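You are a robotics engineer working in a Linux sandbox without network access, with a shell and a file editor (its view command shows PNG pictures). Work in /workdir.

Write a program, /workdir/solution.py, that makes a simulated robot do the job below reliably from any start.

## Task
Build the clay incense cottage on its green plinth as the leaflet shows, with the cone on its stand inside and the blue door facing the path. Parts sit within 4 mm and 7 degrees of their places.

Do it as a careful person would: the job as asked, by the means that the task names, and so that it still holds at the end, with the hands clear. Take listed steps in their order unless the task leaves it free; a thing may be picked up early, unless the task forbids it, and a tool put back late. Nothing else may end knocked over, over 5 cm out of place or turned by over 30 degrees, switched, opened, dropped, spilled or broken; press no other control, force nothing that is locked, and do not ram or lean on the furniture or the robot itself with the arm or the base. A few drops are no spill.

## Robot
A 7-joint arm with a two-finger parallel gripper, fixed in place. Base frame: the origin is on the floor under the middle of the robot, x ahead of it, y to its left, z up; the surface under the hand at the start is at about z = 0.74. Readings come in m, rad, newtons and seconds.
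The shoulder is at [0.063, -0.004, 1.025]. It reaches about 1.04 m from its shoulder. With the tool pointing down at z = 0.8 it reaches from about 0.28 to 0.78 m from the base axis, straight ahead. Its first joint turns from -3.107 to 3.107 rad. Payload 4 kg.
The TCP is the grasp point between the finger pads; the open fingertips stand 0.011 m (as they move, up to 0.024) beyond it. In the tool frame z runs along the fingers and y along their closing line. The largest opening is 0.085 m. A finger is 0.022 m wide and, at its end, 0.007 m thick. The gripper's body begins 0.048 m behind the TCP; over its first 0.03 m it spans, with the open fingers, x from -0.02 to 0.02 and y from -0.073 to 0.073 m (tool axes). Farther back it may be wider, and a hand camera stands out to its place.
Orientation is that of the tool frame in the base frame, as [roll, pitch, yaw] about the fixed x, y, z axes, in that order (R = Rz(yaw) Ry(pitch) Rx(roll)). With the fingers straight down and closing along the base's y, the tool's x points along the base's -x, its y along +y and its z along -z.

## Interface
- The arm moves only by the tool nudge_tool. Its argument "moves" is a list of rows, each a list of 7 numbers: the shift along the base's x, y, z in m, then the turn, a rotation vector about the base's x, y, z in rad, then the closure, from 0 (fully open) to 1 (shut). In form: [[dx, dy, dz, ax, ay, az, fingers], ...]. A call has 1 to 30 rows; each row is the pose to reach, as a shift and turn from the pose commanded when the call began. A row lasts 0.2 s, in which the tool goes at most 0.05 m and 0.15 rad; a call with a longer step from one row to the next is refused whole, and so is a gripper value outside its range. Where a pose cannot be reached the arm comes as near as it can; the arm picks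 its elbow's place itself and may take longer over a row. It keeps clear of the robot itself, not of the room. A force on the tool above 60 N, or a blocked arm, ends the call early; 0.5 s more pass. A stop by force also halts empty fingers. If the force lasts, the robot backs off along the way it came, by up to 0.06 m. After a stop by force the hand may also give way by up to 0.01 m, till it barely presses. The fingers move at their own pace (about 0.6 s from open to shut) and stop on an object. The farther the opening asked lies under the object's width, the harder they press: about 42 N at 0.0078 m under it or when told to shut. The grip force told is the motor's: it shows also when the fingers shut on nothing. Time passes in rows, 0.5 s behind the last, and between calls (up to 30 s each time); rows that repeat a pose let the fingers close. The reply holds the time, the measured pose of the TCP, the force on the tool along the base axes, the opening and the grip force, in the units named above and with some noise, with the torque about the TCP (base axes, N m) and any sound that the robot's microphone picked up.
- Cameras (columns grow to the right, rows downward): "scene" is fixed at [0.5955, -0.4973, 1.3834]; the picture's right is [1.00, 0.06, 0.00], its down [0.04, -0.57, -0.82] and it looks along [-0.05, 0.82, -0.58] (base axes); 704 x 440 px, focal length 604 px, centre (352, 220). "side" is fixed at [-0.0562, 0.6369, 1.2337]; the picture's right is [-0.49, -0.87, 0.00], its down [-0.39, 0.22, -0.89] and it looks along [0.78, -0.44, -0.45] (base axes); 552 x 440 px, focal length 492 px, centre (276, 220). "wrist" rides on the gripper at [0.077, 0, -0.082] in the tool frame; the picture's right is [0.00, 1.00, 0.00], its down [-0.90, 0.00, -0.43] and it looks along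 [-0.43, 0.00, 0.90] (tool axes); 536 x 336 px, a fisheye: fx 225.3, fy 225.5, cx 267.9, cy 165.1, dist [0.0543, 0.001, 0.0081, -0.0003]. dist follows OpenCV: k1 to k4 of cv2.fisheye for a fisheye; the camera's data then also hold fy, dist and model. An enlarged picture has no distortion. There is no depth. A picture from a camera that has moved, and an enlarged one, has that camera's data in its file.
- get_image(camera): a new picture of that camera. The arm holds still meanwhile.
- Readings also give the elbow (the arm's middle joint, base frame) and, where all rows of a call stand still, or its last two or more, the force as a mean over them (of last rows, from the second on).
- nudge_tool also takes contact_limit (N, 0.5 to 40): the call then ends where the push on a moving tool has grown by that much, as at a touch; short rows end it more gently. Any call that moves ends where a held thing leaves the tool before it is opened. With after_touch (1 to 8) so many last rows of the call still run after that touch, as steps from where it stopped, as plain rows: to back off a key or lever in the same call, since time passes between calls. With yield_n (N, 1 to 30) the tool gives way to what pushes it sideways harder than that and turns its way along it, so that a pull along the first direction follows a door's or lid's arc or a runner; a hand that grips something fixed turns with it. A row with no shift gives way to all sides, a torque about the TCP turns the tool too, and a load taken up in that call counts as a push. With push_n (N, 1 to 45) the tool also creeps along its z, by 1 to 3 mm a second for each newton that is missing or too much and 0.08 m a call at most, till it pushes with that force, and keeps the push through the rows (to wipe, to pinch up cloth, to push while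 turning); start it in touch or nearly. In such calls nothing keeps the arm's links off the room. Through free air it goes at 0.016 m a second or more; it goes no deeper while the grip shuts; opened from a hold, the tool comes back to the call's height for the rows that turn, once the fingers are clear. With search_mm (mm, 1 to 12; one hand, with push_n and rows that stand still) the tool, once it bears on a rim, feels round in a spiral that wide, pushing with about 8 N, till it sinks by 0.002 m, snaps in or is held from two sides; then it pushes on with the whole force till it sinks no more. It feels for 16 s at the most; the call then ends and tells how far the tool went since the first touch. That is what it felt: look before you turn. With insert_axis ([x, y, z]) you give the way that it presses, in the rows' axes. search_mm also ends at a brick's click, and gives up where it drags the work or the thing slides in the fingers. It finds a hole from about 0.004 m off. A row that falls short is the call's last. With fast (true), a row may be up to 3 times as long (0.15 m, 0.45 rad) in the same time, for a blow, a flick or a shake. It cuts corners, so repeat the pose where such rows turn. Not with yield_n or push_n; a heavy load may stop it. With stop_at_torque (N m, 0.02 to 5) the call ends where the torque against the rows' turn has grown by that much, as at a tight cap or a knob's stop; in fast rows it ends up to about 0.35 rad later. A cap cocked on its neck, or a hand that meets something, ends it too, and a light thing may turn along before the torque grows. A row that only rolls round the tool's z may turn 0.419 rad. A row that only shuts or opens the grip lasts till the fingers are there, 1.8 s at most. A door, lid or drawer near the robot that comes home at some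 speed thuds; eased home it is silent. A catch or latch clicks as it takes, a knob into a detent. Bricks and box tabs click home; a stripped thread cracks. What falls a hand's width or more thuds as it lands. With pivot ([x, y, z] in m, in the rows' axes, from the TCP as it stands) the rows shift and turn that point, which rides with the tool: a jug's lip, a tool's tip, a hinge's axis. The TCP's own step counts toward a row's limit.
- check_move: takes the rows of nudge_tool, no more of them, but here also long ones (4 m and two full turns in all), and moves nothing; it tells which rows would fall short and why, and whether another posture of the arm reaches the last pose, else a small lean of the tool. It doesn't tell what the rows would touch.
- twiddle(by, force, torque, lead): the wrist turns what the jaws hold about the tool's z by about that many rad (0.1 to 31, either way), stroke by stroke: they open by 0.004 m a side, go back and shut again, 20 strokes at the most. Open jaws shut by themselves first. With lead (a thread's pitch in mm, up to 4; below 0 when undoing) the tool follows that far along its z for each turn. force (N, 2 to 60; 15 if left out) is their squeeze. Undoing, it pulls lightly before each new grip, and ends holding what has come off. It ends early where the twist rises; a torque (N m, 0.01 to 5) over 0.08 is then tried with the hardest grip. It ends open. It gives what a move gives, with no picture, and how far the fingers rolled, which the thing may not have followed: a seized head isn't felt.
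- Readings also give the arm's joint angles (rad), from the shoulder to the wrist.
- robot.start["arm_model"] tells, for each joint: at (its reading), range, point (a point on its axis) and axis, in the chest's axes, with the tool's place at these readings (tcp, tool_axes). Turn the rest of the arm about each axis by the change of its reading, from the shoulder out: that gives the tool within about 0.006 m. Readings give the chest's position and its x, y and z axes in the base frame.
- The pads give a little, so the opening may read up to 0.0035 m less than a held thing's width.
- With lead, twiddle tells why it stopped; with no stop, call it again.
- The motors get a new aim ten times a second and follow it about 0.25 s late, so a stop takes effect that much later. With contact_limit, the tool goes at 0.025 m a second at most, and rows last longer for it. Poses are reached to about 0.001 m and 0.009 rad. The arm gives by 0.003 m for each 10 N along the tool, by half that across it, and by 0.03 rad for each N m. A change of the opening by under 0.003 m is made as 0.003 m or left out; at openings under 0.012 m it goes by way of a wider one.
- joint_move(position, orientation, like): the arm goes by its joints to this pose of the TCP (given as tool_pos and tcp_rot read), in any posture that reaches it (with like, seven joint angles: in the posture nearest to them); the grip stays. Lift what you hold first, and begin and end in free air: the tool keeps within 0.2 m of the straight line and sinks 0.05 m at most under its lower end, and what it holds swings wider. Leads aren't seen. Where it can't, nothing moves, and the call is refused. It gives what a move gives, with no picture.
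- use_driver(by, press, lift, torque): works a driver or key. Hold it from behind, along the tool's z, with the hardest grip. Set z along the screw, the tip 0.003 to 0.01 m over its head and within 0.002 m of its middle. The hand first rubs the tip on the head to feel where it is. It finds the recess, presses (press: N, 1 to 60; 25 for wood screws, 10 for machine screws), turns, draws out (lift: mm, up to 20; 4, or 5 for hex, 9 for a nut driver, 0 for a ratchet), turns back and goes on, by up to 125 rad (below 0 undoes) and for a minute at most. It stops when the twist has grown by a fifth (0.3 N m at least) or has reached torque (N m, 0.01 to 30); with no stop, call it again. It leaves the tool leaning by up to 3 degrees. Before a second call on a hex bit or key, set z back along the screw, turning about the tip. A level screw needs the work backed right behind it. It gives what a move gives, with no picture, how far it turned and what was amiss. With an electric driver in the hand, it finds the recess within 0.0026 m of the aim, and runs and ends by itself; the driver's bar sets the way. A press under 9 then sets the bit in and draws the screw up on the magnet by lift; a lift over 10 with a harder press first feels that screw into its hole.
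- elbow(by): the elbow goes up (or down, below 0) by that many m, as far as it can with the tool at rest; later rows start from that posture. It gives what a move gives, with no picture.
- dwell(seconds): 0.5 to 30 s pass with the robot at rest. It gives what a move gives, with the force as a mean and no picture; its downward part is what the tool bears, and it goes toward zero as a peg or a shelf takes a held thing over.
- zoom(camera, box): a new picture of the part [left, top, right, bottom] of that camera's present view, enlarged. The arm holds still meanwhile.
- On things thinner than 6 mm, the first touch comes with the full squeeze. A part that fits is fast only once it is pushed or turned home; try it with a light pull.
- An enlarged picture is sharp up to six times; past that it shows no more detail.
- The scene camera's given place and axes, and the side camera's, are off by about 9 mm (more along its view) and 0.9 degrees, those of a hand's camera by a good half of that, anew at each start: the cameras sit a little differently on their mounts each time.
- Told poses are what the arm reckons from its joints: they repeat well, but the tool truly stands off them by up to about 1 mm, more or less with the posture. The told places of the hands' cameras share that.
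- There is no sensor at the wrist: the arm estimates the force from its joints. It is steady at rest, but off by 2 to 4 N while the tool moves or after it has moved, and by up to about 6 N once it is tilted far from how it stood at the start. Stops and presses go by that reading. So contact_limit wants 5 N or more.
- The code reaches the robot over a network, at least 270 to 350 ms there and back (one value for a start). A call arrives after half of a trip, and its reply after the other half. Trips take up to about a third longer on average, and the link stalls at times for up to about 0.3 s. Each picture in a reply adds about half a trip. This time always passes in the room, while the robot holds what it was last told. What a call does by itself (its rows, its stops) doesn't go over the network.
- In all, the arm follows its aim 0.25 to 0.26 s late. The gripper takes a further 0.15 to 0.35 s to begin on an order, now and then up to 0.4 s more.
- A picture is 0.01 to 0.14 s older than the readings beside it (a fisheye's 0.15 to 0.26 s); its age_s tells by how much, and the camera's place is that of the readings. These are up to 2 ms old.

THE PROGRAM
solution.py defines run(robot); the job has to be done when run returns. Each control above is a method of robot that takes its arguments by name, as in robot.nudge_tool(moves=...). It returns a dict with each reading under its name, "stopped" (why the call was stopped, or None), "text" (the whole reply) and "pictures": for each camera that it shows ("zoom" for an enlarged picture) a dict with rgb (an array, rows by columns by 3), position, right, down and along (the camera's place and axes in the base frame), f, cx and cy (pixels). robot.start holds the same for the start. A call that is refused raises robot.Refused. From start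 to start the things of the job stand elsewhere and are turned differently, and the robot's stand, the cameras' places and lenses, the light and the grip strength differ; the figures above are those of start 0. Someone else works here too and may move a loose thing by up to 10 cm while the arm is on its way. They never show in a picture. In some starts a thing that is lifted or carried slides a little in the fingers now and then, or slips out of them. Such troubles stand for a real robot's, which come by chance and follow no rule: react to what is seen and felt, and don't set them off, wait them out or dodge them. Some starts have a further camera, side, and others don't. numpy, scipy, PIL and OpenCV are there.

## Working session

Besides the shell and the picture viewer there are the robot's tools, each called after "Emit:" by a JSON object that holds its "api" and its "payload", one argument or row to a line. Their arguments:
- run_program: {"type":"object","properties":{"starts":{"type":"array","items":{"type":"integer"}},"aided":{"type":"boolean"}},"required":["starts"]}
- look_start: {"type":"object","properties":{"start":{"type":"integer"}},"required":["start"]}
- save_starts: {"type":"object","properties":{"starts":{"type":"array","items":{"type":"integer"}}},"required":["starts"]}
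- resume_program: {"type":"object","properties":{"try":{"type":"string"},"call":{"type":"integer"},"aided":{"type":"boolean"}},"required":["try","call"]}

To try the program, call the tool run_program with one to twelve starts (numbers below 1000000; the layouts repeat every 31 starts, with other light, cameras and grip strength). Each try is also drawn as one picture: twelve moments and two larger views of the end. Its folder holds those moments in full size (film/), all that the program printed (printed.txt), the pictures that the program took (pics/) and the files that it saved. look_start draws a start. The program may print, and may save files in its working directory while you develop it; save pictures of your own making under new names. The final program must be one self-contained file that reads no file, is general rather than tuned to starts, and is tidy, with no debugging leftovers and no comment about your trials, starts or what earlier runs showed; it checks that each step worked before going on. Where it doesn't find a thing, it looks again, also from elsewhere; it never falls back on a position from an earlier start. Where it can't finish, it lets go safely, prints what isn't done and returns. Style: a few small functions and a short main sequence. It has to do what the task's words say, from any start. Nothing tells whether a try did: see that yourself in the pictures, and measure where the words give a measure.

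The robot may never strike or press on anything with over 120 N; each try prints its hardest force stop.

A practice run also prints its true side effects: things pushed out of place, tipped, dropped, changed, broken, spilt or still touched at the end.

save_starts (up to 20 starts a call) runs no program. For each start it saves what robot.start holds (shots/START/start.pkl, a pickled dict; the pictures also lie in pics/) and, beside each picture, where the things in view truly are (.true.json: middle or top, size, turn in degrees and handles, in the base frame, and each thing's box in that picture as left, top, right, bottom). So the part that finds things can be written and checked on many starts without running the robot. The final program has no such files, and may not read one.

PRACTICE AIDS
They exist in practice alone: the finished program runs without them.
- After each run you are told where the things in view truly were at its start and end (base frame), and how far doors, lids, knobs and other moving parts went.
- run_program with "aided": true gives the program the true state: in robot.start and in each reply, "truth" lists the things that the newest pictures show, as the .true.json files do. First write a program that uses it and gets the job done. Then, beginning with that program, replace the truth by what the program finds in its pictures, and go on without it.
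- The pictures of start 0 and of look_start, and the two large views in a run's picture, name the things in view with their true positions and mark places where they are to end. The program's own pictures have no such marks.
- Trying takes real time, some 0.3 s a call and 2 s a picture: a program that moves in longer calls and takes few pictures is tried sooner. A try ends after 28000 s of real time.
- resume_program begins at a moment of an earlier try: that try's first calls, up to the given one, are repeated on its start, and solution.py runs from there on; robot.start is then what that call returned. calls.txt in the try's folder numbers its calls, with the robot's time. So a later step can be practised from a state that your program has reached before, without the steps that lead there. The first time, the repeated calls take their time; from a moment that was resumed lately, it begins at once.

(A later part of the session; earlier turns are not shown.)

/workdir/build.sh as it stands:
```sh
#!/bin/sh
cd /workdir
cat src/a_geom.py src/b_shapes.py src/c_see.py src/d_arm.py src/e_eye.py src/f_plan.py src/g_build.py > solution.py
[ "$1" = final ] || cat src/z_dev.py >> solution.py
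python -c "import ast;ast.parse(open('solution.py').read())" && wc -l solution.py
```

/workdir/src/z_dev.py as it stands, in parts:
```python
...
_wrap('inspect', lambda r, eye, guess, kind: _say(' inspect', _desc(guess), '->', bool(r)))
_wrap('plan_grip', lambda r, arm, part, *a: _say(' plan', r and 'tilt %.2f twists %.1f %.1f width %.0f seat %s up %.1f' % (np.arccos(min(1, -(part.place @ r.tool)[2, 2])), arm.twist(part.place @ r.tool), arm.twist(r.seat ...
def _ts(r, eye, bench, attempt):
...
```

Emit:
{"api": "run_program", "payload": {
  "starts": [62,63,64,66,68,70,71,72],
  "aided": true
}}

```text
start 62: the program ran to its end; ended at 861 s after 492 calls; force stops 0; side effects: none; picture: runs/019_start62/film.png
truly, at the start (base frame, m): cottage plinth middle [0.669, 0.311, 0.75], turned 38.0 degrees; grooved post middle [0.843, 0.018, 0.78], turned -61.0 degrees; grooved post middle [0.538, 0.213, 0.78], turned 139.0 degrees; grooved post middle [0.606, 0.416, 0.78], turned -159.0 degrees; grooved post middle [0.499, 0.155, 0.78], turned -56.0 degrees; square window wall middle [0.371, 0.415, 0.778], turned 48.0 degrees; door wall middle [0.402, 0.387, 0.778], turned 48.0 degrees; square window wall middle [0.433, 0.358, 0.778], turned 48.0 degrees; round window wall middle [0.464, 0.33, 0.778], turned 48.0 degrees; incense stand middle [0.583, 0.481, 0.752], turned -56.0 degrees; incense cone middle [0.426, 0.236, 0.755], turned -88.0 degrees; cottage roof middle [0.802, 0.161, 0.779], turned -64.0 degrees; cottage chimney middle [0.512, 0.434, 0.755], turned -65.0 degrees; slotted drying block middle [0.418, 0.373, 0.749], turned -42.0 degrees
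truly, at the end (base frame, m): cottage plinth middle [0.669, 0.311, 0.75], turned 38.0 degrees; grooved post middle [0.674, 0.371, 0.786], turned -52.0 degrees; grooved post middle [0.608, 0.319, 0.786], turned 128.0 degrees; grooved post middle [0.716, 0.318, 0.786], turned -142.0 degrees; grooved post middle [0.651, 0.266, 0.786], turned -52.0 degrees; square window wall middle [0.629, 0.293, 0.791], turned -52.0 degrees; door wall middle [0.683, 0.293, 0.791], turned 38.0 degrees; square window wall middle [0.696, 0.344, 0.791], turned 128.0 degrees; round window wall middle [0.641, 0.346, 0.791], turned 38.0 degrees; incense stand middle [0.662, 0.319, 0.758], turned -81.0 degrees; incense cone middle [0.662, 0.319, 0.78], turned -81.0 degrees; cottage roof middle [0.663, 0.318, 0.857], turned -142.0 degrees; cottage chimney middle [0.662, 0.319, 0.903], turned -72.0 degrees; slotted drying block middle [0.418, 0.373, 0.749], turned -42.0 degrees; cottage leaflet middle [0.792, 0.554, 0.873], turned -50.0 degrees
158 stand: DROPPED at 11/15 [0.593 0.339 0.912]
335 post: DROPPED at 1/9 [0.538 0.214 0.831]
732 roof: DROPPED at 8/21 [0.758 0.195 0.964]
859 The cottage is built.
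pecks 0 1 1 1 0 1 1 1 1 1 1 1 0 1 2 pics 119 real 1408

start 63: the program ran to its end; ended at 171 s after 83 calls; force stops 0; side effects: none; picture: runs/019_start63/film.png
truly, at the start (base frame, m): cottage plinth middle [0.671, 0.245, 0.75], turned -82.0 degrees; grooved post middle [0.594, 0.111, 0.78], turned 36.0 degrees; grooved post middle [0.467, 0.275, 0.78], turned 117.0 degrees; grooved post middle [0.593, 0.476, 0.78], turned -168.0 degrees; grooved post middle [0.625, 0.008, 0.78], turned 14.0 degrees; square window wall middle [0.323, 0.465, 0.778], turned 47.0 degrees; door wall middle [0.354, 0.436, 0.778], turned 47.0 degrees; square window wall middle [0.384, 0.407, 0.778], turned 47.0 degrees; round window wall middle [0.415, 0.379, 0.778], turned 47.0 degrees; incense stand middle [0.342, 0.311, 0.752], turned 160.0 degrees; incense cone middle [0.488, 0.329, 0.755], turned 136.0 degrees; cottage roof middle [0.784, 0.057, 0.779], turned -40.0 degrees; cottage chimney middle [0.532, 0.307, 0.755], turned 109.0 degrees; hand crank middle [0.229, 0.623, 0.751], turned 45.0 degrees; spacer block middle [0.12, 0.658, 0.758], turned -45.0 degrees; slotted drying block middle [0.369, 0.422, 0.749], turned -43.0 degrees
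truly, at the end (base frame, m): cottage plinth middle [0.671, 0.245, 0.75], turned -82.0 degrees; grooved post middle [0.594, 0.111, 0.78], turned 36.0 degrees; grooved post middle [0.467, 0.275, 0.78], turned 117.0 degrees; grooved post middle [0.593, 0.476, 0.78], turned -168.0 degrees; grooved post middle [0.625, 0.008, 0.78], turned 14.0 degrees; square window wall middle [0.323, 0.465, 0.778], turned 47.0 degrees; door wall middle [0.354, 0.436, 0.778], turned 47.0 degrees; square window wall middle [0.384, 0.407, 0.778], turned 47.0 degrees; round window wall middle [0.415, 0.379, 0.778], turned 47.0 degrees; incense stand middle [0.585, 0.184, 0.756], turned -157.0 degrees; incense cone middle [0.488, 0.329, 0.755], turned 136.0 degrees; cottage roof middle [0.784, 0.057, 0.779], turned -40.0 degrees; cottage chimney middle [0.532, 0.307, 0.755], turned 109.0 degrees; slotted drying block middle [0.369, 0.422, 0.749], turned -43.0 degrees; cottage leaflet middle [0.825, 0.497, 0.873], turned -50.0 degrees
153 stand: DROPPED at 9/15 [0.476 0.262 0.908]
^^^^^^^^^^
  File "solution.py", line 1101, in build_in
    plan = fetch(eye, arm, bench, target)
  File "solution.py", line 1085, in fetch
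    if plan := plan_handier(arm, part):
               ~~~~~~~~~~~~^^^^^^^^^^^
  File "solution.py", line 1074, in plan_handier
    return stand_up(part) or plan_grip(arm, part, grips, [place for place in lying if stand_up(Thing(kind, place))])
           ~~~~~~~~^^^^^^
  File "solution.py", line 1158, in g
    r = f(*a, **k); after(r, *a, **k); return r
                    ~~~~~^^^^^^^^^^^^
TypeError: <lambda>() got an unexpected keyword argument 'grips'

pecks 0 0 pics 26 real 296

start 64: the program ran to its end; ended at 1104 s after 626 calls; force stops 0; side effects: none; picture: runs/019_start64/film.png
truly, at the start (base frame, m): cottage plinth middle [0.548, 0.36, 0.75], turned 51.0 degrees; grooved post middle [0.318, 0.227, 0.78], turned -72.0 degrees; grooved post middle [0.736, 0.292, 0.78], turned -154.0 degrees; grooved post middle [0.562, 0.193, 0.78], turned -110.0 degrees; grooved post middle [0.488, 0.102, 0.78], turned -141.0 degrees; square window wall middle [0.281, 0.419, 0.778], turned 45.0 degrees; door wall middle [0.31, 0.39, 0.778], turned 45.0 degrees; square window wall middle [0.34, 0.36, 0.778], turned 45.0 degrees; round window wall middle [0.37, 0.33, 0.778], turned 45.0 degrees; incense stand middle [0.222, 0.452, 0.752], turned 39.0 degrees; incense cone middle [0.36, 0.249, 0.755], turned 17.0 degrees; cottage roof middle [0.687, 0.137, 0.779], turned -71.0 degrees; cottage chimney middle [0.192, 0.346, 0.755], turned 124.0 degrees
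truly, at the end (base frame, m): cottage plinth middle [0.545, 0.36, 0.75], turned 51.0 degrees; grooved post middle [0.537, 0.421, 0.786], turned -39.0 degrees; grooved post middle [0.59, 0.378, 0.786], turned -129.0 degrees; grooved post middle [0.537, 0.313, 0.786], turned -39.0 degrees; grooved post middle [0.484, 0.356, 0.786], turned -129.0 degrees; square window wall middle [0.511, 0.335, 0.791], turned -39.0 degrees; door wall middle [0.564, 0.346, 0.791], turned 51.0 degrees; square window wall middle [0.563, 0.4, 0.791], turned -39.0 degrees; round window wall middle [0.51, 0.389, 0.791], turned 51.0 degrees; incense stand middle [0.537, 0.367, 0.758], turned -25.0 degrees; incense cone middle [0.537, 0.368, 0.78], turned 8.0 degrees; cottage roof middle [0.537, 0.367, 0.857], turned -129.0 degrees; cottage chimney middle [0.536, 0.368, 0.903], turned 68.0 degrees; slotted drying block middle [0.325, 0.375, 0.749], turned -45.0 degrees; cottage leaflet middle [0.835, 0.423, 0.873], turned -45.0 degrees
157 stand: DROPPED at 13/15 [0.481 0.326 0.912]
306 post: DROPPED at 11/18 [0.524 0.229 0.934]
388 post: DROPPED at 8/13 [0.465 0.202 0.933]
480 post: it has slid in the fingers
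543 post: it has slid in the fingers
656 post: it has slid in the fingers
1101 The cottage is built.
pecks 0 1 1 0 1 0 6 3 2 2 2 1 1 1 1 1 1 1 pics 136 real 1831

start 66: the program ran to its end; ended at 258 s after 140 calls; force stops 0; side effects: none; picture: runs/019_start66/film.png
truly, at the start (base frame, m): cottage plinth middle [0.66, 0.227, 0.75], turned -35.0 degrees; grooved post middle [0.737, 0.113, 0.78], turned -38.0 degrees; grooved post middle [0.704, 0.03, 0.78], turned 163.0 degrees; grooved post middle [0.801, 0.329, 0.78], turned -86.0 degrees; grooved post middle [0.549, 0.165, 0.78], turned 61.0 degrees; square window wall middle [0.435, 0.45, 0.778], turned 38.0 degrees; door wall middle [0.461, 0.417, 0.778], turned 38.0 degrees; square window wall middle [0.487, 0.384, 0.778], turned 38.0 degrees; round window wall middle [0.513, 0.351, 0.778], turned 38.0 degrees; incense stand middle [0.54, 0.475, 0.752], turned 142.0 degrees; incense cone middle [0.587, 0.422, 0.755], turned -131.0 degrees; cottage roof middle [0.899, 0.024, 0.779], turned -136.0 degrees; cottage chimney middle [0.614, 0.358, 0.755], turned -42.0 degrees
truly, at the end (base frame, m): cottage plinth middle [0.66, 0.227, 0.75], turned -35.0 degrees; grooved post middle [0.737, 0.113, 0.78], turned -38.0 degrees; grooved post middle [0.704, 0.03, 0.78], turned 163.0 degrees; grooved post middle [0.801, 0.329, 0.78], turned -86.0 degrees; grooved post middle [0.609, 0.125, 0.75], turned 53.0 degrees; square window wall middle [0.435, 0.45, 0.778], turned 38.0 degrees; door wall middle [0.461, 0.417, 0.778], turned 38.0 degrees; square window wall middle [0.487, 0.384, 0.778], turned 38.0 degrees; round window wall middle [0.513, 0.351, 0.778], turned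 38.0 degrees; incense stand middle [0.666, 0.235, 0.758], turned 125.0 degrees; incense cone middle [0.666, 0.236, 0.78], turned -128.0 degrees; cottage roof middle [0.899, 0.024, 0.779], turned -136.0 degrees; cottage chimney middle [0.614, 0.358, 0.755], turned -42.0 degrees; slotted drying block middle [0.474, 0.401, 0.749], turned -52.0 degrees
242 post: DROPPED at 8/8 [0.568 0.17  0.936]
^^^^^^^^^^
  File "solution.py", line 1101, in build_in
    plan = fetch(eye, arm, bench, target)
  File "solution.py", line 1085, in fetch
    if plan := plan_handier(arm, part):
               ~~~~~~~~~~~~^^^^^^^^^^^
  File "solution.py", line 1074, in plan_handier
    return stand_up(part) or plan_grip(arm, part, grips, [place for place in lying if stand_up(Thing(kind, place))])
           ~~~~~~~~^^^^^^
  File "solution.py", line 1158, in g
    r = f(*a, **k); after(r, *a, **k); return r
                    ~~~~~^^^^^^^^^^^^
TypeError: <lambda>() got an unexpected keyword argument 'grips'

pecks 1 1 0 0 pics 38 real 468

start 68: the program ran to its end; ended at 397 s after 209 calls; force stops 0; side effects: none; picture: runs/019_start68/film.png
truly, at the start (base frame, m): cottage plinth middle [0.583, 0.23, 0.75], turned -45.0 degrees; grooved post middle [0.729, 0.251, 0.78], turned -50.0 degrees; grooved post middle [0.563, 0.084, 0.78], turned 52.0 degrees; grooved post middle [0.445, 0.277, 0.78], turned 85.0 degrees; grooved post middle [0.482, 0.337, 0.78], turned -145.0 degrees; square window wall middle [0.273, 0.404, 0.778], turned 58.0 degrees; door wall middle [0.309, 0.382, 0.778], turned 58.0 degrees; square window wall middle [0.344, 0.36, 0.778], turned 58.0 degrees; round window wall middle [0.38, 0.337, 0.778], turned 58.0 degrees; incense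 stand middle [0.69, 0.299, 0.752], turned 34.0 degrees; incense cone middle [0.401, 0.475, 0.755], turned -71.0 degrees; cottage roof middle [0.765, 0.119, 0.779], turned -53.0 degrees; cottage chimney middle [0.487, 0.163, 0.755], turned 28.0 degrees; slotted drying block middle [0.327, 0.371, 0.749], turned -32.0 degrees; hand crank middle [0.194, 0.587, 0.751], turned 45.0 degrees
truly, at the end (base frame, m): cottage plinth middle [0.583, 0.23, 0.75], turned -45.0 degrees; grooved post middle [0.774, 0.29, 0.75], turned -49.0 degrees; grooved post middle [0.584, 0.291, 0.786], turned 45.0 degrees; grooved post middle [0.445, 0.277, 0.78], turned 85.0 degrees; grooved post middle [0.537, 0.242, 0.786], turned -135.0 degrees; square window wall middle [0.273, 0.404, 0.778], turned 58.0 degrees; door wall middle [0.309, 0.382, 0.778], turned 58.0 degrees; square window wall middle [0.344, 0.36, 0.778], turned 58.0 degrees; round window wall middle [0.38, 0.337, 0.778], turned 58.0 degrees; incense stand middle [0.59, 0.238, 0.758], turned 19.0 degrees; incense cone middle [0.59, 0.239, 0.78], turned -87.0 degrees; cottage roof middle [0.765, 0.119, 0.779], turned -53.0 degrees; cottage chimney middle [0.487, 0.163, 0.755], turned 28.0 degrees; cottage leaflet middle [0.758, 0.494, 0.873], turned -42.0 degrees; slotted drying block middle [0.327, 0.371, 0.749], turned -32.0 degrees
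156 stand: it has been moved
381 post: DROPPED at 4/13 [0.729 0.253 0.906]
^^^^^^^^^^
  File "solution.py", line 1101, in build_in
    plan = fetch(eye, arm, bench, target)
  File "solution.py", line 1085, in fetch
    if plan := plan_handier(arm, part):
               ~~~~~~~~~~~~^^^^^^^^^^^
  File "solution.py", line 1074, in plan_handier
    return stand_up(part) or plan_grip(arm, part, grips, [place for place in lying if stand_up(Thing(kind, place))])
           ~~~~~~~~^^^^^^
  File "solution.py", line 1158, in g
    r = f(*a, **k); after(r, *a, **k); return r
                    ~~~~~^^^^^^^^^^^^
TypeError: <lambda>() got an unexpected keyword argument 'grips'

pecks 0 1 1 1 1 0 0 pics 55 real 636

start 70: the program ran to its end; ended at 277 s after 144 calls; force stops 0; side effects: none; picture: runs/019_start70/film.png
truly, at the start (base frame, m): cottage plinth middle [0.583, 0.396, 0.75], turned -47.0 degrees; grooved post middle [0.576, 0.087, 0.78], turned 18.0 degrees; grooved post middle [0.665, 0.195, 0.78], turned -113.0 degrees; grooved post middle [0.699, 0.134, 0.78], turned 60.0 degrees; grooved post middle [0.652, 0.3, 0.78], turned -151.0 degrees; square window wall middle [0.352, 0.418, 0.778], turned 47.0 degrees; door wall middle [0.382, 0.389, 0.778], turned 47.0 degrees; square window wall middle [0.413, 0.36, 0.778], turned 47.0 degrees; round window wall middle [0.443, 0.331, 0.778], turned 47.0 degrees; incense stand middle [0.347, 0.583, 0.752], turned -50.0 degrees; incense cone middle [0.292, 0.331, 0.755], turned -56.0 degrees; cottage roof middle [0.85, 0.138, 0.779], turned 151.0 degrees; cottage chimney middle [0.561, 0.239, 0.755], turned 161.0 degrees; hand crank middle [0.194, 0.658, 0.751], turned 45.0 degrees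; slotted drying block middle [0.397, 0.375, 0.749], turned -43.0 degrees; spacer block middle [0.085, 0.693, 0.758], turned -45.0 degrees
truly, at the end (base frame, m): cottage plinth middle [0.583, 0.396, 0.75], turned -47.0 degrees; grooved post middle [0.576, 0.087, 0.78], turned 18.0 degrees; grooved post middle [0.665, 0.195, 0.78], turned -113.0 degrees; grooved post middle [0.699, 0.134, 0.78], turned 60.0 degrees; grooved post middle [0.503, 0.388, 0.768], turned 147.0 degrees; square window wall middle [0.352, 0.418, 0.778], turned 47.0 degrees; door wall middle [0.382, 0.389, 0.778], turned 47.0 degrees; square window wall middle [0.413, 0.36, 0.778], turned 47.0 degrees; round window wall middle [0.443, 0.331, 0.778], turned 47.0 degrees; incense stand middle [0.591, 0.402, 0.758], turned -74.0 degrees; incense cone middle [0.591, 0.402, 0.78], turned -58.0 degrees; cottage roof middle [0.85, 0.138, 0.779], turned 151.0 degrees; cottage chimney middle [0.561, 0.239, 0.755], turned 161.0 degrees; slotted drying block middle [0.397, 0.375, 0.749], turned -43.0 degrees; hand crank middle [0.194, 0.658, 0.751], turned 45.0 degrees; feed board middle [0.205, 0.785, 0.775], turned 45.0 degrees
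249 post: DROPPED at 10/12 [0.482 0.359 0.933]
^^^^^^^^^^
  File "solution.py", line 1101, in build_in
    plan = fetch(eye, arm, bench, target)
  File "solution.py", line 1085, in fetch
    if plan := plan_handier(arm, part):
               ~~~~~~~~~~~~^^^^^^^^^^^
  File "solution.py", line 1074, in plan_handier
    return stand_up(part) or plan_grip(arm, part, grips, [place for place in lying if stand_up(Thing(kind, place))])
           ~~~~~~~~^^^^^^
  File "solution.py", line 1158, in g
    r = f(*a, **k); after(r, *a, **k); return r
                    ~~~~~^^^^^^^^^^^^
TypeError: <lambda>() got an unexpected keyword argument 'grips'

pecks 1 1 0 0 pics 40 real 467

start 71: the program ran to its end; ended at 313 s after 164 calls; force stops 0; side effects: none; picture: runs/019_start71/film.png
truly, at the start (base frame, m): cottage plinth middle [0.672, 0.195, 0.75], turned -16.0 degrees; grooved post middle [0.727, -0.052, 0.78], turned -164.0 degrees; grooved post middle [0.696, -0.109, 0.78], turned 112.0 degrees; grooved post middle [0.408, 0.159, 0.78], turned -168.0 degrees; grooved post middle [0.45, 0.119, 0.78], turned -75.0 degrees; square window wall middle [0.377, 0.346, 0.778], turned 75.0 degrees; door wall middle [0.417, 0.335, 0.778], turned 75.0 degrees; square window wall middle [0.458, 0.324, 0.778], turned 75.0 degrees; round window wall middle [0.499, 0.314, 0.778], turned 75.0 degrees; incense stand middle [0.439, 0.565, 0.752], turned -48.0 degrees; incense cone middle [0.493, 0.451, 0.755], turned 30.0 degrees; cottage roof middle [0.928, 0.02, 0.779], turned -38.0 degrees; cottage chimney middle [0.342, 0.446, 0.755], turned -139.0 degrees
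truly, at the end (base frame, m): cottage plinth middle [0.672, 0.195, 0.75], turned -16.0 degrees; grooved post middle [0.727, -0.052, 0.78], turned -164.0 degrees; grooved post middle [0.696, -0.109, 0.78], turned 112.0 degrees; grooved post middle [0.408, 0.159, 0.78], turned -168.0 degrees; grooved post middle [0.517, 0.139, 0.75], turned 176.0 degrees; square window wall middle [0.377, 0.346, 0.778], turned 75.0 degrees; door wall middle [0.417, 0.335, 0.778], turned 75.0 degrees; square window wall middle [0.458, 0.324, 0.778], turned 75.0 degrees; round window wall middle [0.499, 0.314, 0.778], turned 75.0 degrees; incense stand middle [0.674, 0.205, 0.758], turned -100.0 degrees; incense cone middle [0.674, 0.206, 0.78], turned -2.0 degrees; cottage roof middle [0.928, 0.02, 0.779], turned -38.0 degrees; cottage chimney middle [0.342, 0.446, 0.755], turned -139.0 degrees; slotted drying block middle [0.438, 0.33, 0.749], turned -15.0 degrees; hand crank middle [0.229, 0.552, 0.751], turned 45.0 degrees
156 stand: DROPPED at 5/18 [0.439 0.566 0.908]
287 post: DROPPED at 24/26 [0.543 0.21  0.935]
^^^^^^^^^^
  File "solution.py", line 1101, in build_in
    plan = fetch(eye, arm, bench, target)
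  File "solution.py", line 1085, in fetch
    if plan := plan_handier(arm, part):
               ~~~~~~~~~~~~^^^^^^^^^^^
  File "solution.py", line 1074, in plan_handier
    return stand_up(part) or plan_grip(arm, part, grips, [place for place in lying if stand_up(Thing(kind, place))])
           ~~~~~~~~^^^^^^
  File "solution.py", line 1158, in g
    r = f(*a, **k); after(r, *a, **k); return r
                    ~~~~~^^^^^^^^^^^^
TypeError: <lambda>() got an unexpected keyword argument 'grips'

pecks 0 1 1 0 0 pics 45 real 516

start 72: the program ran to its end; ended at 950 s after 527 calls; force stops 0; side effects: none; picture: runs/019_start72/film.png
truly, at the start (base frame, m): cottage plinth middle [0.652, 0.133, 0.75], turned 34.0 degrees; grooved post middle [0.516, 0.003, 0.78], turned 104.0 degrees; grooved post middle [0.554, 0.03, 0.78], turned -175.0 degrees; grooved post middle [0.436, 0.149, 0.78], turned 79.0 degrees; grooved post middle [0.771, 0.036, 0.78], turned -155.0 degrees; square window wall middle [0.425, 0.342, 0.778], turned 57.0 degrees; door wall middle [0.461, 0.319, 0.778], turned 57.0 degrees; square window wall middle [0.496, 0.297, 0.778], turned 57.0 degrees; round window wall middle [0.531, 0.274, 0.778], turned 57.0 degrees; incense stand middle [0.357, 0.252, 0.752], turned -169.0 degrees; incense cone middle [0.296, 0.233, 0.755], turned -125.0 degrees; cottage roof middle [0.829, -0.107, 0.779], turned -176.0 degrees; cottage chimney middle [0.486, 0.097, 0.755], turned -14.0 degrees; slotted drying block middle [0.478, 0.308, 0.749], turned -33.0 degrees
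truly, at the end (base frame, m): cottage plinth middle [0.652, 0.133, 0.75], turned 34.0 degrees; grooved post middle [0.663, 0.193, 0.786], turned 124.0 degrees; grooved post middle [0.701, 0.137, 0.786], turned -146.0 degrees; grooved post middle [0.593, 0.146, 0.786], turned 124.0 degrees; grooved post middle [0.631, 0.09, 0.786], turned -146.0 degrees; square window wall middle [0.612, 0.119, 0.791], turned -56.0 degrees; door wall middle [0.667, 0.113, 0.791], turned 34.0 degrees; square window wall middle [0.682, 0.165, 0.791], turned -56.0 degrees; round window wall middle [0.628, 0.17, 0.791], turned 34.0 degrees; incense stand middle [0.646, 0.141, 0.758], turned -179.0 degrees; incense cone middle [0.646, 0.141, 0.78], turned -128.0 degrees; cottage roof middle [0.647, 0.142, 0.857], turned -146.0 degrees; cottage chimney middle [0.647, 0.143, 0.903], turned 18.0 degrees; slotted drying block middle [0.478, 0.308, 0.749], turned -33.0 degrees; cottage leaflet middle [0.837, 0.317, 0.873], turned -38.0 degrees
162 stand: DROPPED at 10/14 [0.509 0.156 0.909]
560 round window wall: DROPPED at 2/12 [0.532 0.274 0.847]
784 door wall: DROPPED at 2/15 [0.462 0.321 0.848]
948 The cottage is built.
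pecks 0 1 1 1 1 1 1 0 1 1 1 0 1 1 1 pics 131 real 1509
```

```bash
cd /workdir && sed -i 's/lambda r, arm, part, \*a: _say/lambda r, arm, part, *a, **k: (k and part.match == 1) or _say/' src/z_dev.py && awk '$1>388 && $1<720' runs/019_start64/log.txt | grep -v "FAILED post" | cut -c1-150; uptime
```

```text
 391.5    #53 find_plinth/look_round plinth [0.547 0.361 0.748] y51 q0.58 err [-1.  1. -2.] y51.0 t0 d [-1.1  0.1  0. ]
 391.5    #53 find_plinth/look_round plinth [0.547 0.361 0.748] y51 q0.57 err [-1.  1. -2.] y51.0 t0 d [-1.6 -0.1  0. ]
 401.7    #55 loose_parts/inspect post [0.464 0.204 0.779] y45 q0.95 err [ 1.  1. -1.] y-135.0 t0 d [0.2 0.  0. ]
 401.7  inspect post [0.464 0.203 0.779] y42 q0.81 err [ 1.  0. -1.] y-135.0 t0 -> True
 401.7  plan tilt 0.00 twists 0.3 0.2 width 20 seat [0.487 0.356 0.746] up 1.0
 406.6    #56 fetch/pick_up post [0.464 0.204 0.779] y45 q0.98 err [ 1.  1. -1.] y-135.0 t0 d [-0.  0.  0.]
 410.5    #57 fetch/pick_up post [0.464 0.204 0.779] y45 q0.98 err [ 1.  1. -1.] y-135.0 t0 d [0.  0.1 0. ]
 419.2    #58 offset_of hole [0.487 0.356 0.755] y50 q0.97 d [-0.   0.2  0. ]
 429.4    peck [ 0.5  0.4 10.5] rim 12 open 19.9 [0. 1. 0.] call 235
 438.6    peck [ 0.2  0.1 10.4] rim 12 open 19.9 [1. 0. 1.] call 240
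 448.6    peck [-0.2 -0.3 10.5] rim 12 open 19.9 [ 1. -0.  1.] call 245
 458.6    peck [ 0.1  0.4 10.3] rim 12 open 19.9 [0. 0. 2.] call 250
 472.4    peck [-0.2  0.1 10.7] rim 12 open 19.9 [ 3. -0.  1.] call 258
 478.4    peck [-2.3  2.1 22.4] rim 12 open 19.9 [-0. -0.  0.] call 261
 479.8 PRINT post: it has slid in the fingers
 479.8 == post call 262
 486.8    peck [ 0.2  0.4 10.4] rim 0 open 19.9 [-1.  0.  2.] call 264
 492.2    #59 find_plinth/look_round plinth [0.547 0.361 0.748] y50 q0.59 err [-0. -0. -2.] y50.0 t0 d [-1.3  0.1  0. ]
 492.2    #59 find_plinth/look_round plinth [0.547 0.361 0.748] y50 q0.55 err [-0. -0. -2.] y50.0 t0 d [-0.1 -1.3  0. ]
 502.2    #61 loose_parts/inspect post [0.464 0.204 0.779] y45 q0.98 err [-0.  1. -1.] y-135.0 t0 d [0.1 0.  0. ]
 502.2  inspect post [0.464 0.204 0.779] y48 q0.82 err [-0.  1. -1.] y-135.0 t0 -> True
 502.2  plan tilt 0.00 twists 0.3 0.2 width 20 seat [0.487 0.356 0.746] up 1.0
 506.0    #62 fetch/pick_up post [0.464 0.204 0.779] y45 q0.97 err [-0.  1. -1.] y-135.0 t0 d [ 0.1 -0.1  0. ]
 512.6    #63 fetch/pick_up post [0.464 0.204 0.779] y45 q0.98 err [-0.  1. -1.] y-135.0 t0 d [0.1 0.3 0. ]
 521.0    #64 offset_of hole [0.486 0.357 0.755] y50 q0.96 d [-1.5  1.3  0. ]
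 535.4    peck [-0.4 -0.2 10.5] rim 12 open 19.9 [2. 2. 1.] call 295
 541.4    peck [-2.3 -0.9 21.9] rim 12 open 19.9 [-0.  0.  2.] call 298
 543.2 PRINT post: it has slid in the fingers
 543.2 == post call 299
 550.2    peck [-0.2  0.  10.4] rim 0 open 19.9 [0. 1. 1.] call 301
 556.8    #65 find_plinth/look_round plinth [0.544 0.361 0.748] y51 q0.63 err [-1.  1. -2.] y51.0 t0 d [-4.1 -0.1  0. ]
 556.8    #65 find_plinth/look_round plinth [0.544 0.361 0.748] y51 q0.63 err [-1.  1. -2.] y51.0 t0 d [-2.   0.2  0. ]
 561.4    #66 find_plinth plinth [0.544 0.361 0.748] y51 q0.53 err [-1.  1. -2.] y51.0 t0 d [-0.2 -0.   0. ]
 572.0    #68 loose_parts/inspect post [0.463 0.203 0.779] y45 q0.95 err [ 1.  0. -1.] y-135.0 t0 d [ 0.1 -0.1  0. ]
 572.0  inspect post [0.462 0.204 0.779] y48 q0.83 err [ 0.  1. -1.] y-135.0 t0 -> True
 572.0  plan tilt 0.00 twists 0.3 0.2 width 20 seat [0.483 0.356 0.746] up 1.0
 577.5    #69 fetch/pick_up post [0.463 0.204 0.779] y45 q0.97 err [ 1.  1. -1.] y-135.0 t0 d [0.1 0.2 0. ]
 582.6    #70 fetch/pick_up post [0.463 0.204 0.779] y45 q0.97 err [ 1.  1. -1.] y-135.0 t0 d [-0.2 -0.   0. ]
 591.2    #71 offset_of hole [0.484 0.356 0.755] y50 q0.96 d [0.9 0.2 0. ]
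 604.9    peck [0.4 0.5 0.1] rim 12 open 19.9 [-1.  0.  2.] call 333
 609.8    #72 offset_of post [0.484 0.357 0.785] y51 q0.89 err [ 0.  1. -1.] y-129.0 t0 d [0.2 0.7 0. ]
 609.8 == post call 337
 619.4    #74 loose_parts/inspect post [0.736 0.293 0.779] y26 q0.92 err [-0.  1. -1.] y-154.0 t0 d [0.1 0.  0. ]
 619.4  inspect post [0.735 0.293 0.779] y28 q0.83 err [-1.  1. -1.] y-154.0 t0 -> True
 619.4  plan tilt 0.10 twists 0.1 0.3 width 20 seat [0.59  0.378 0.746] up 1.0
 623.2    #75 fetch/pick_up post [0.736 0.293 0.779] y26 q0.92 err [-0.  1. -1.] y-154.0 t0 d [-0.  0.  0.]
 627.1    #76 fetch/pick_up post [0.736 0.293 0.779] y26 q0.96 err [-0.  1. -1.] y-154.0 t0 d [ 0.1 -0.   0. ]
 637.0    #77 offset_of hole [0.59  0.378 0.755] y51 q0.96 d [-0.  -0.5  0. ]
 648.4    peck [ 0.1  0.3 10.1] rim 12 open 19.9 [1. 2. 2.] call 360
 654.4    peck [-0.2 -0.2 22.2] rim 12 open 19.9 [-1.  1.  2.] call 363
 655.8 PRINT post: it has slid in the fingers
 655.8 == post call 364
 663.0    peck [-0.2 -0.5 10.3] rim 0 open 19.9 [-0.  1.  1.] call 366
 668.7    #78 find_plinth/look_round plinth [0.544 0.361 0.748] y51 q0.58 err [-1.  1. -2.] y51.0 t0 d [-1.  -0.4  0. ]
 668.7    #78 find_plinth/look_round plinth [0.544 0.361 0.748] y51 q0.60 err [-1.  1. -2.] y51.0 t0 d [-1.2 -0.5  0. ]
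 680.6    #80 loose_parts/inspect post [0.735 0.292 0.779] y27 q0.90 err [-0.  0. -1.] y-154.0 t0 d [ 0.1 -0.2  0. ]
 680.6  inspect post [0.735 0.293 0.779] y28 q0.82 err [ 0.  1. -1.] y-154.0 t0 -> True
 680.6  plan tilt 0.10 twists 0.1 0.3 width 20 seat [0.59  0.378 0.746] up 1.0
 684.8    #81 fetch/pick_up post [0.735 0.293 0.779] y26 q0.95 err [ 0.  1. -1.] y-154.0 t0 d [0.5 0.  0. ]
 688.8    #82 fetch/pick_up post [0.735 0.292 0.779] y26 q0.98 err [-0.  0. -1.] y-154.0 t0 d [-0.5 -0.2  0. ]
 698.0    #83 offset_of hole [0.59  0.378 0.755] y52 q0.91 d [ 0.  -0.1  0. ]
 709.7    peck [ 0.2  0.1 -0.6] rim 12 open 19.9 [0. 0. 1.] call 392
 714.5    #84 offset_of post [0.59  0.379 0.785] y51 q0.83 err [-0.  1. -1.] y-129.0 t0 d [0.  0.4 0. ]
 714.5 == post call 396
 12:16:48 up  6:02,  0 users,  load average: 0.19, 0.08, 0.37
```

```bash
cd /workdir && ./build.sh && python -c "import solution" && grep -n "k and part" solution.py | cut -c1-120
```

```text
1230 solution.py
1178:_wrap('plan_grip', lambda r, arm, part, *a, **k: (k and part.match == 1) or _say(' plan', r and 'tilt %.2f twists %
```

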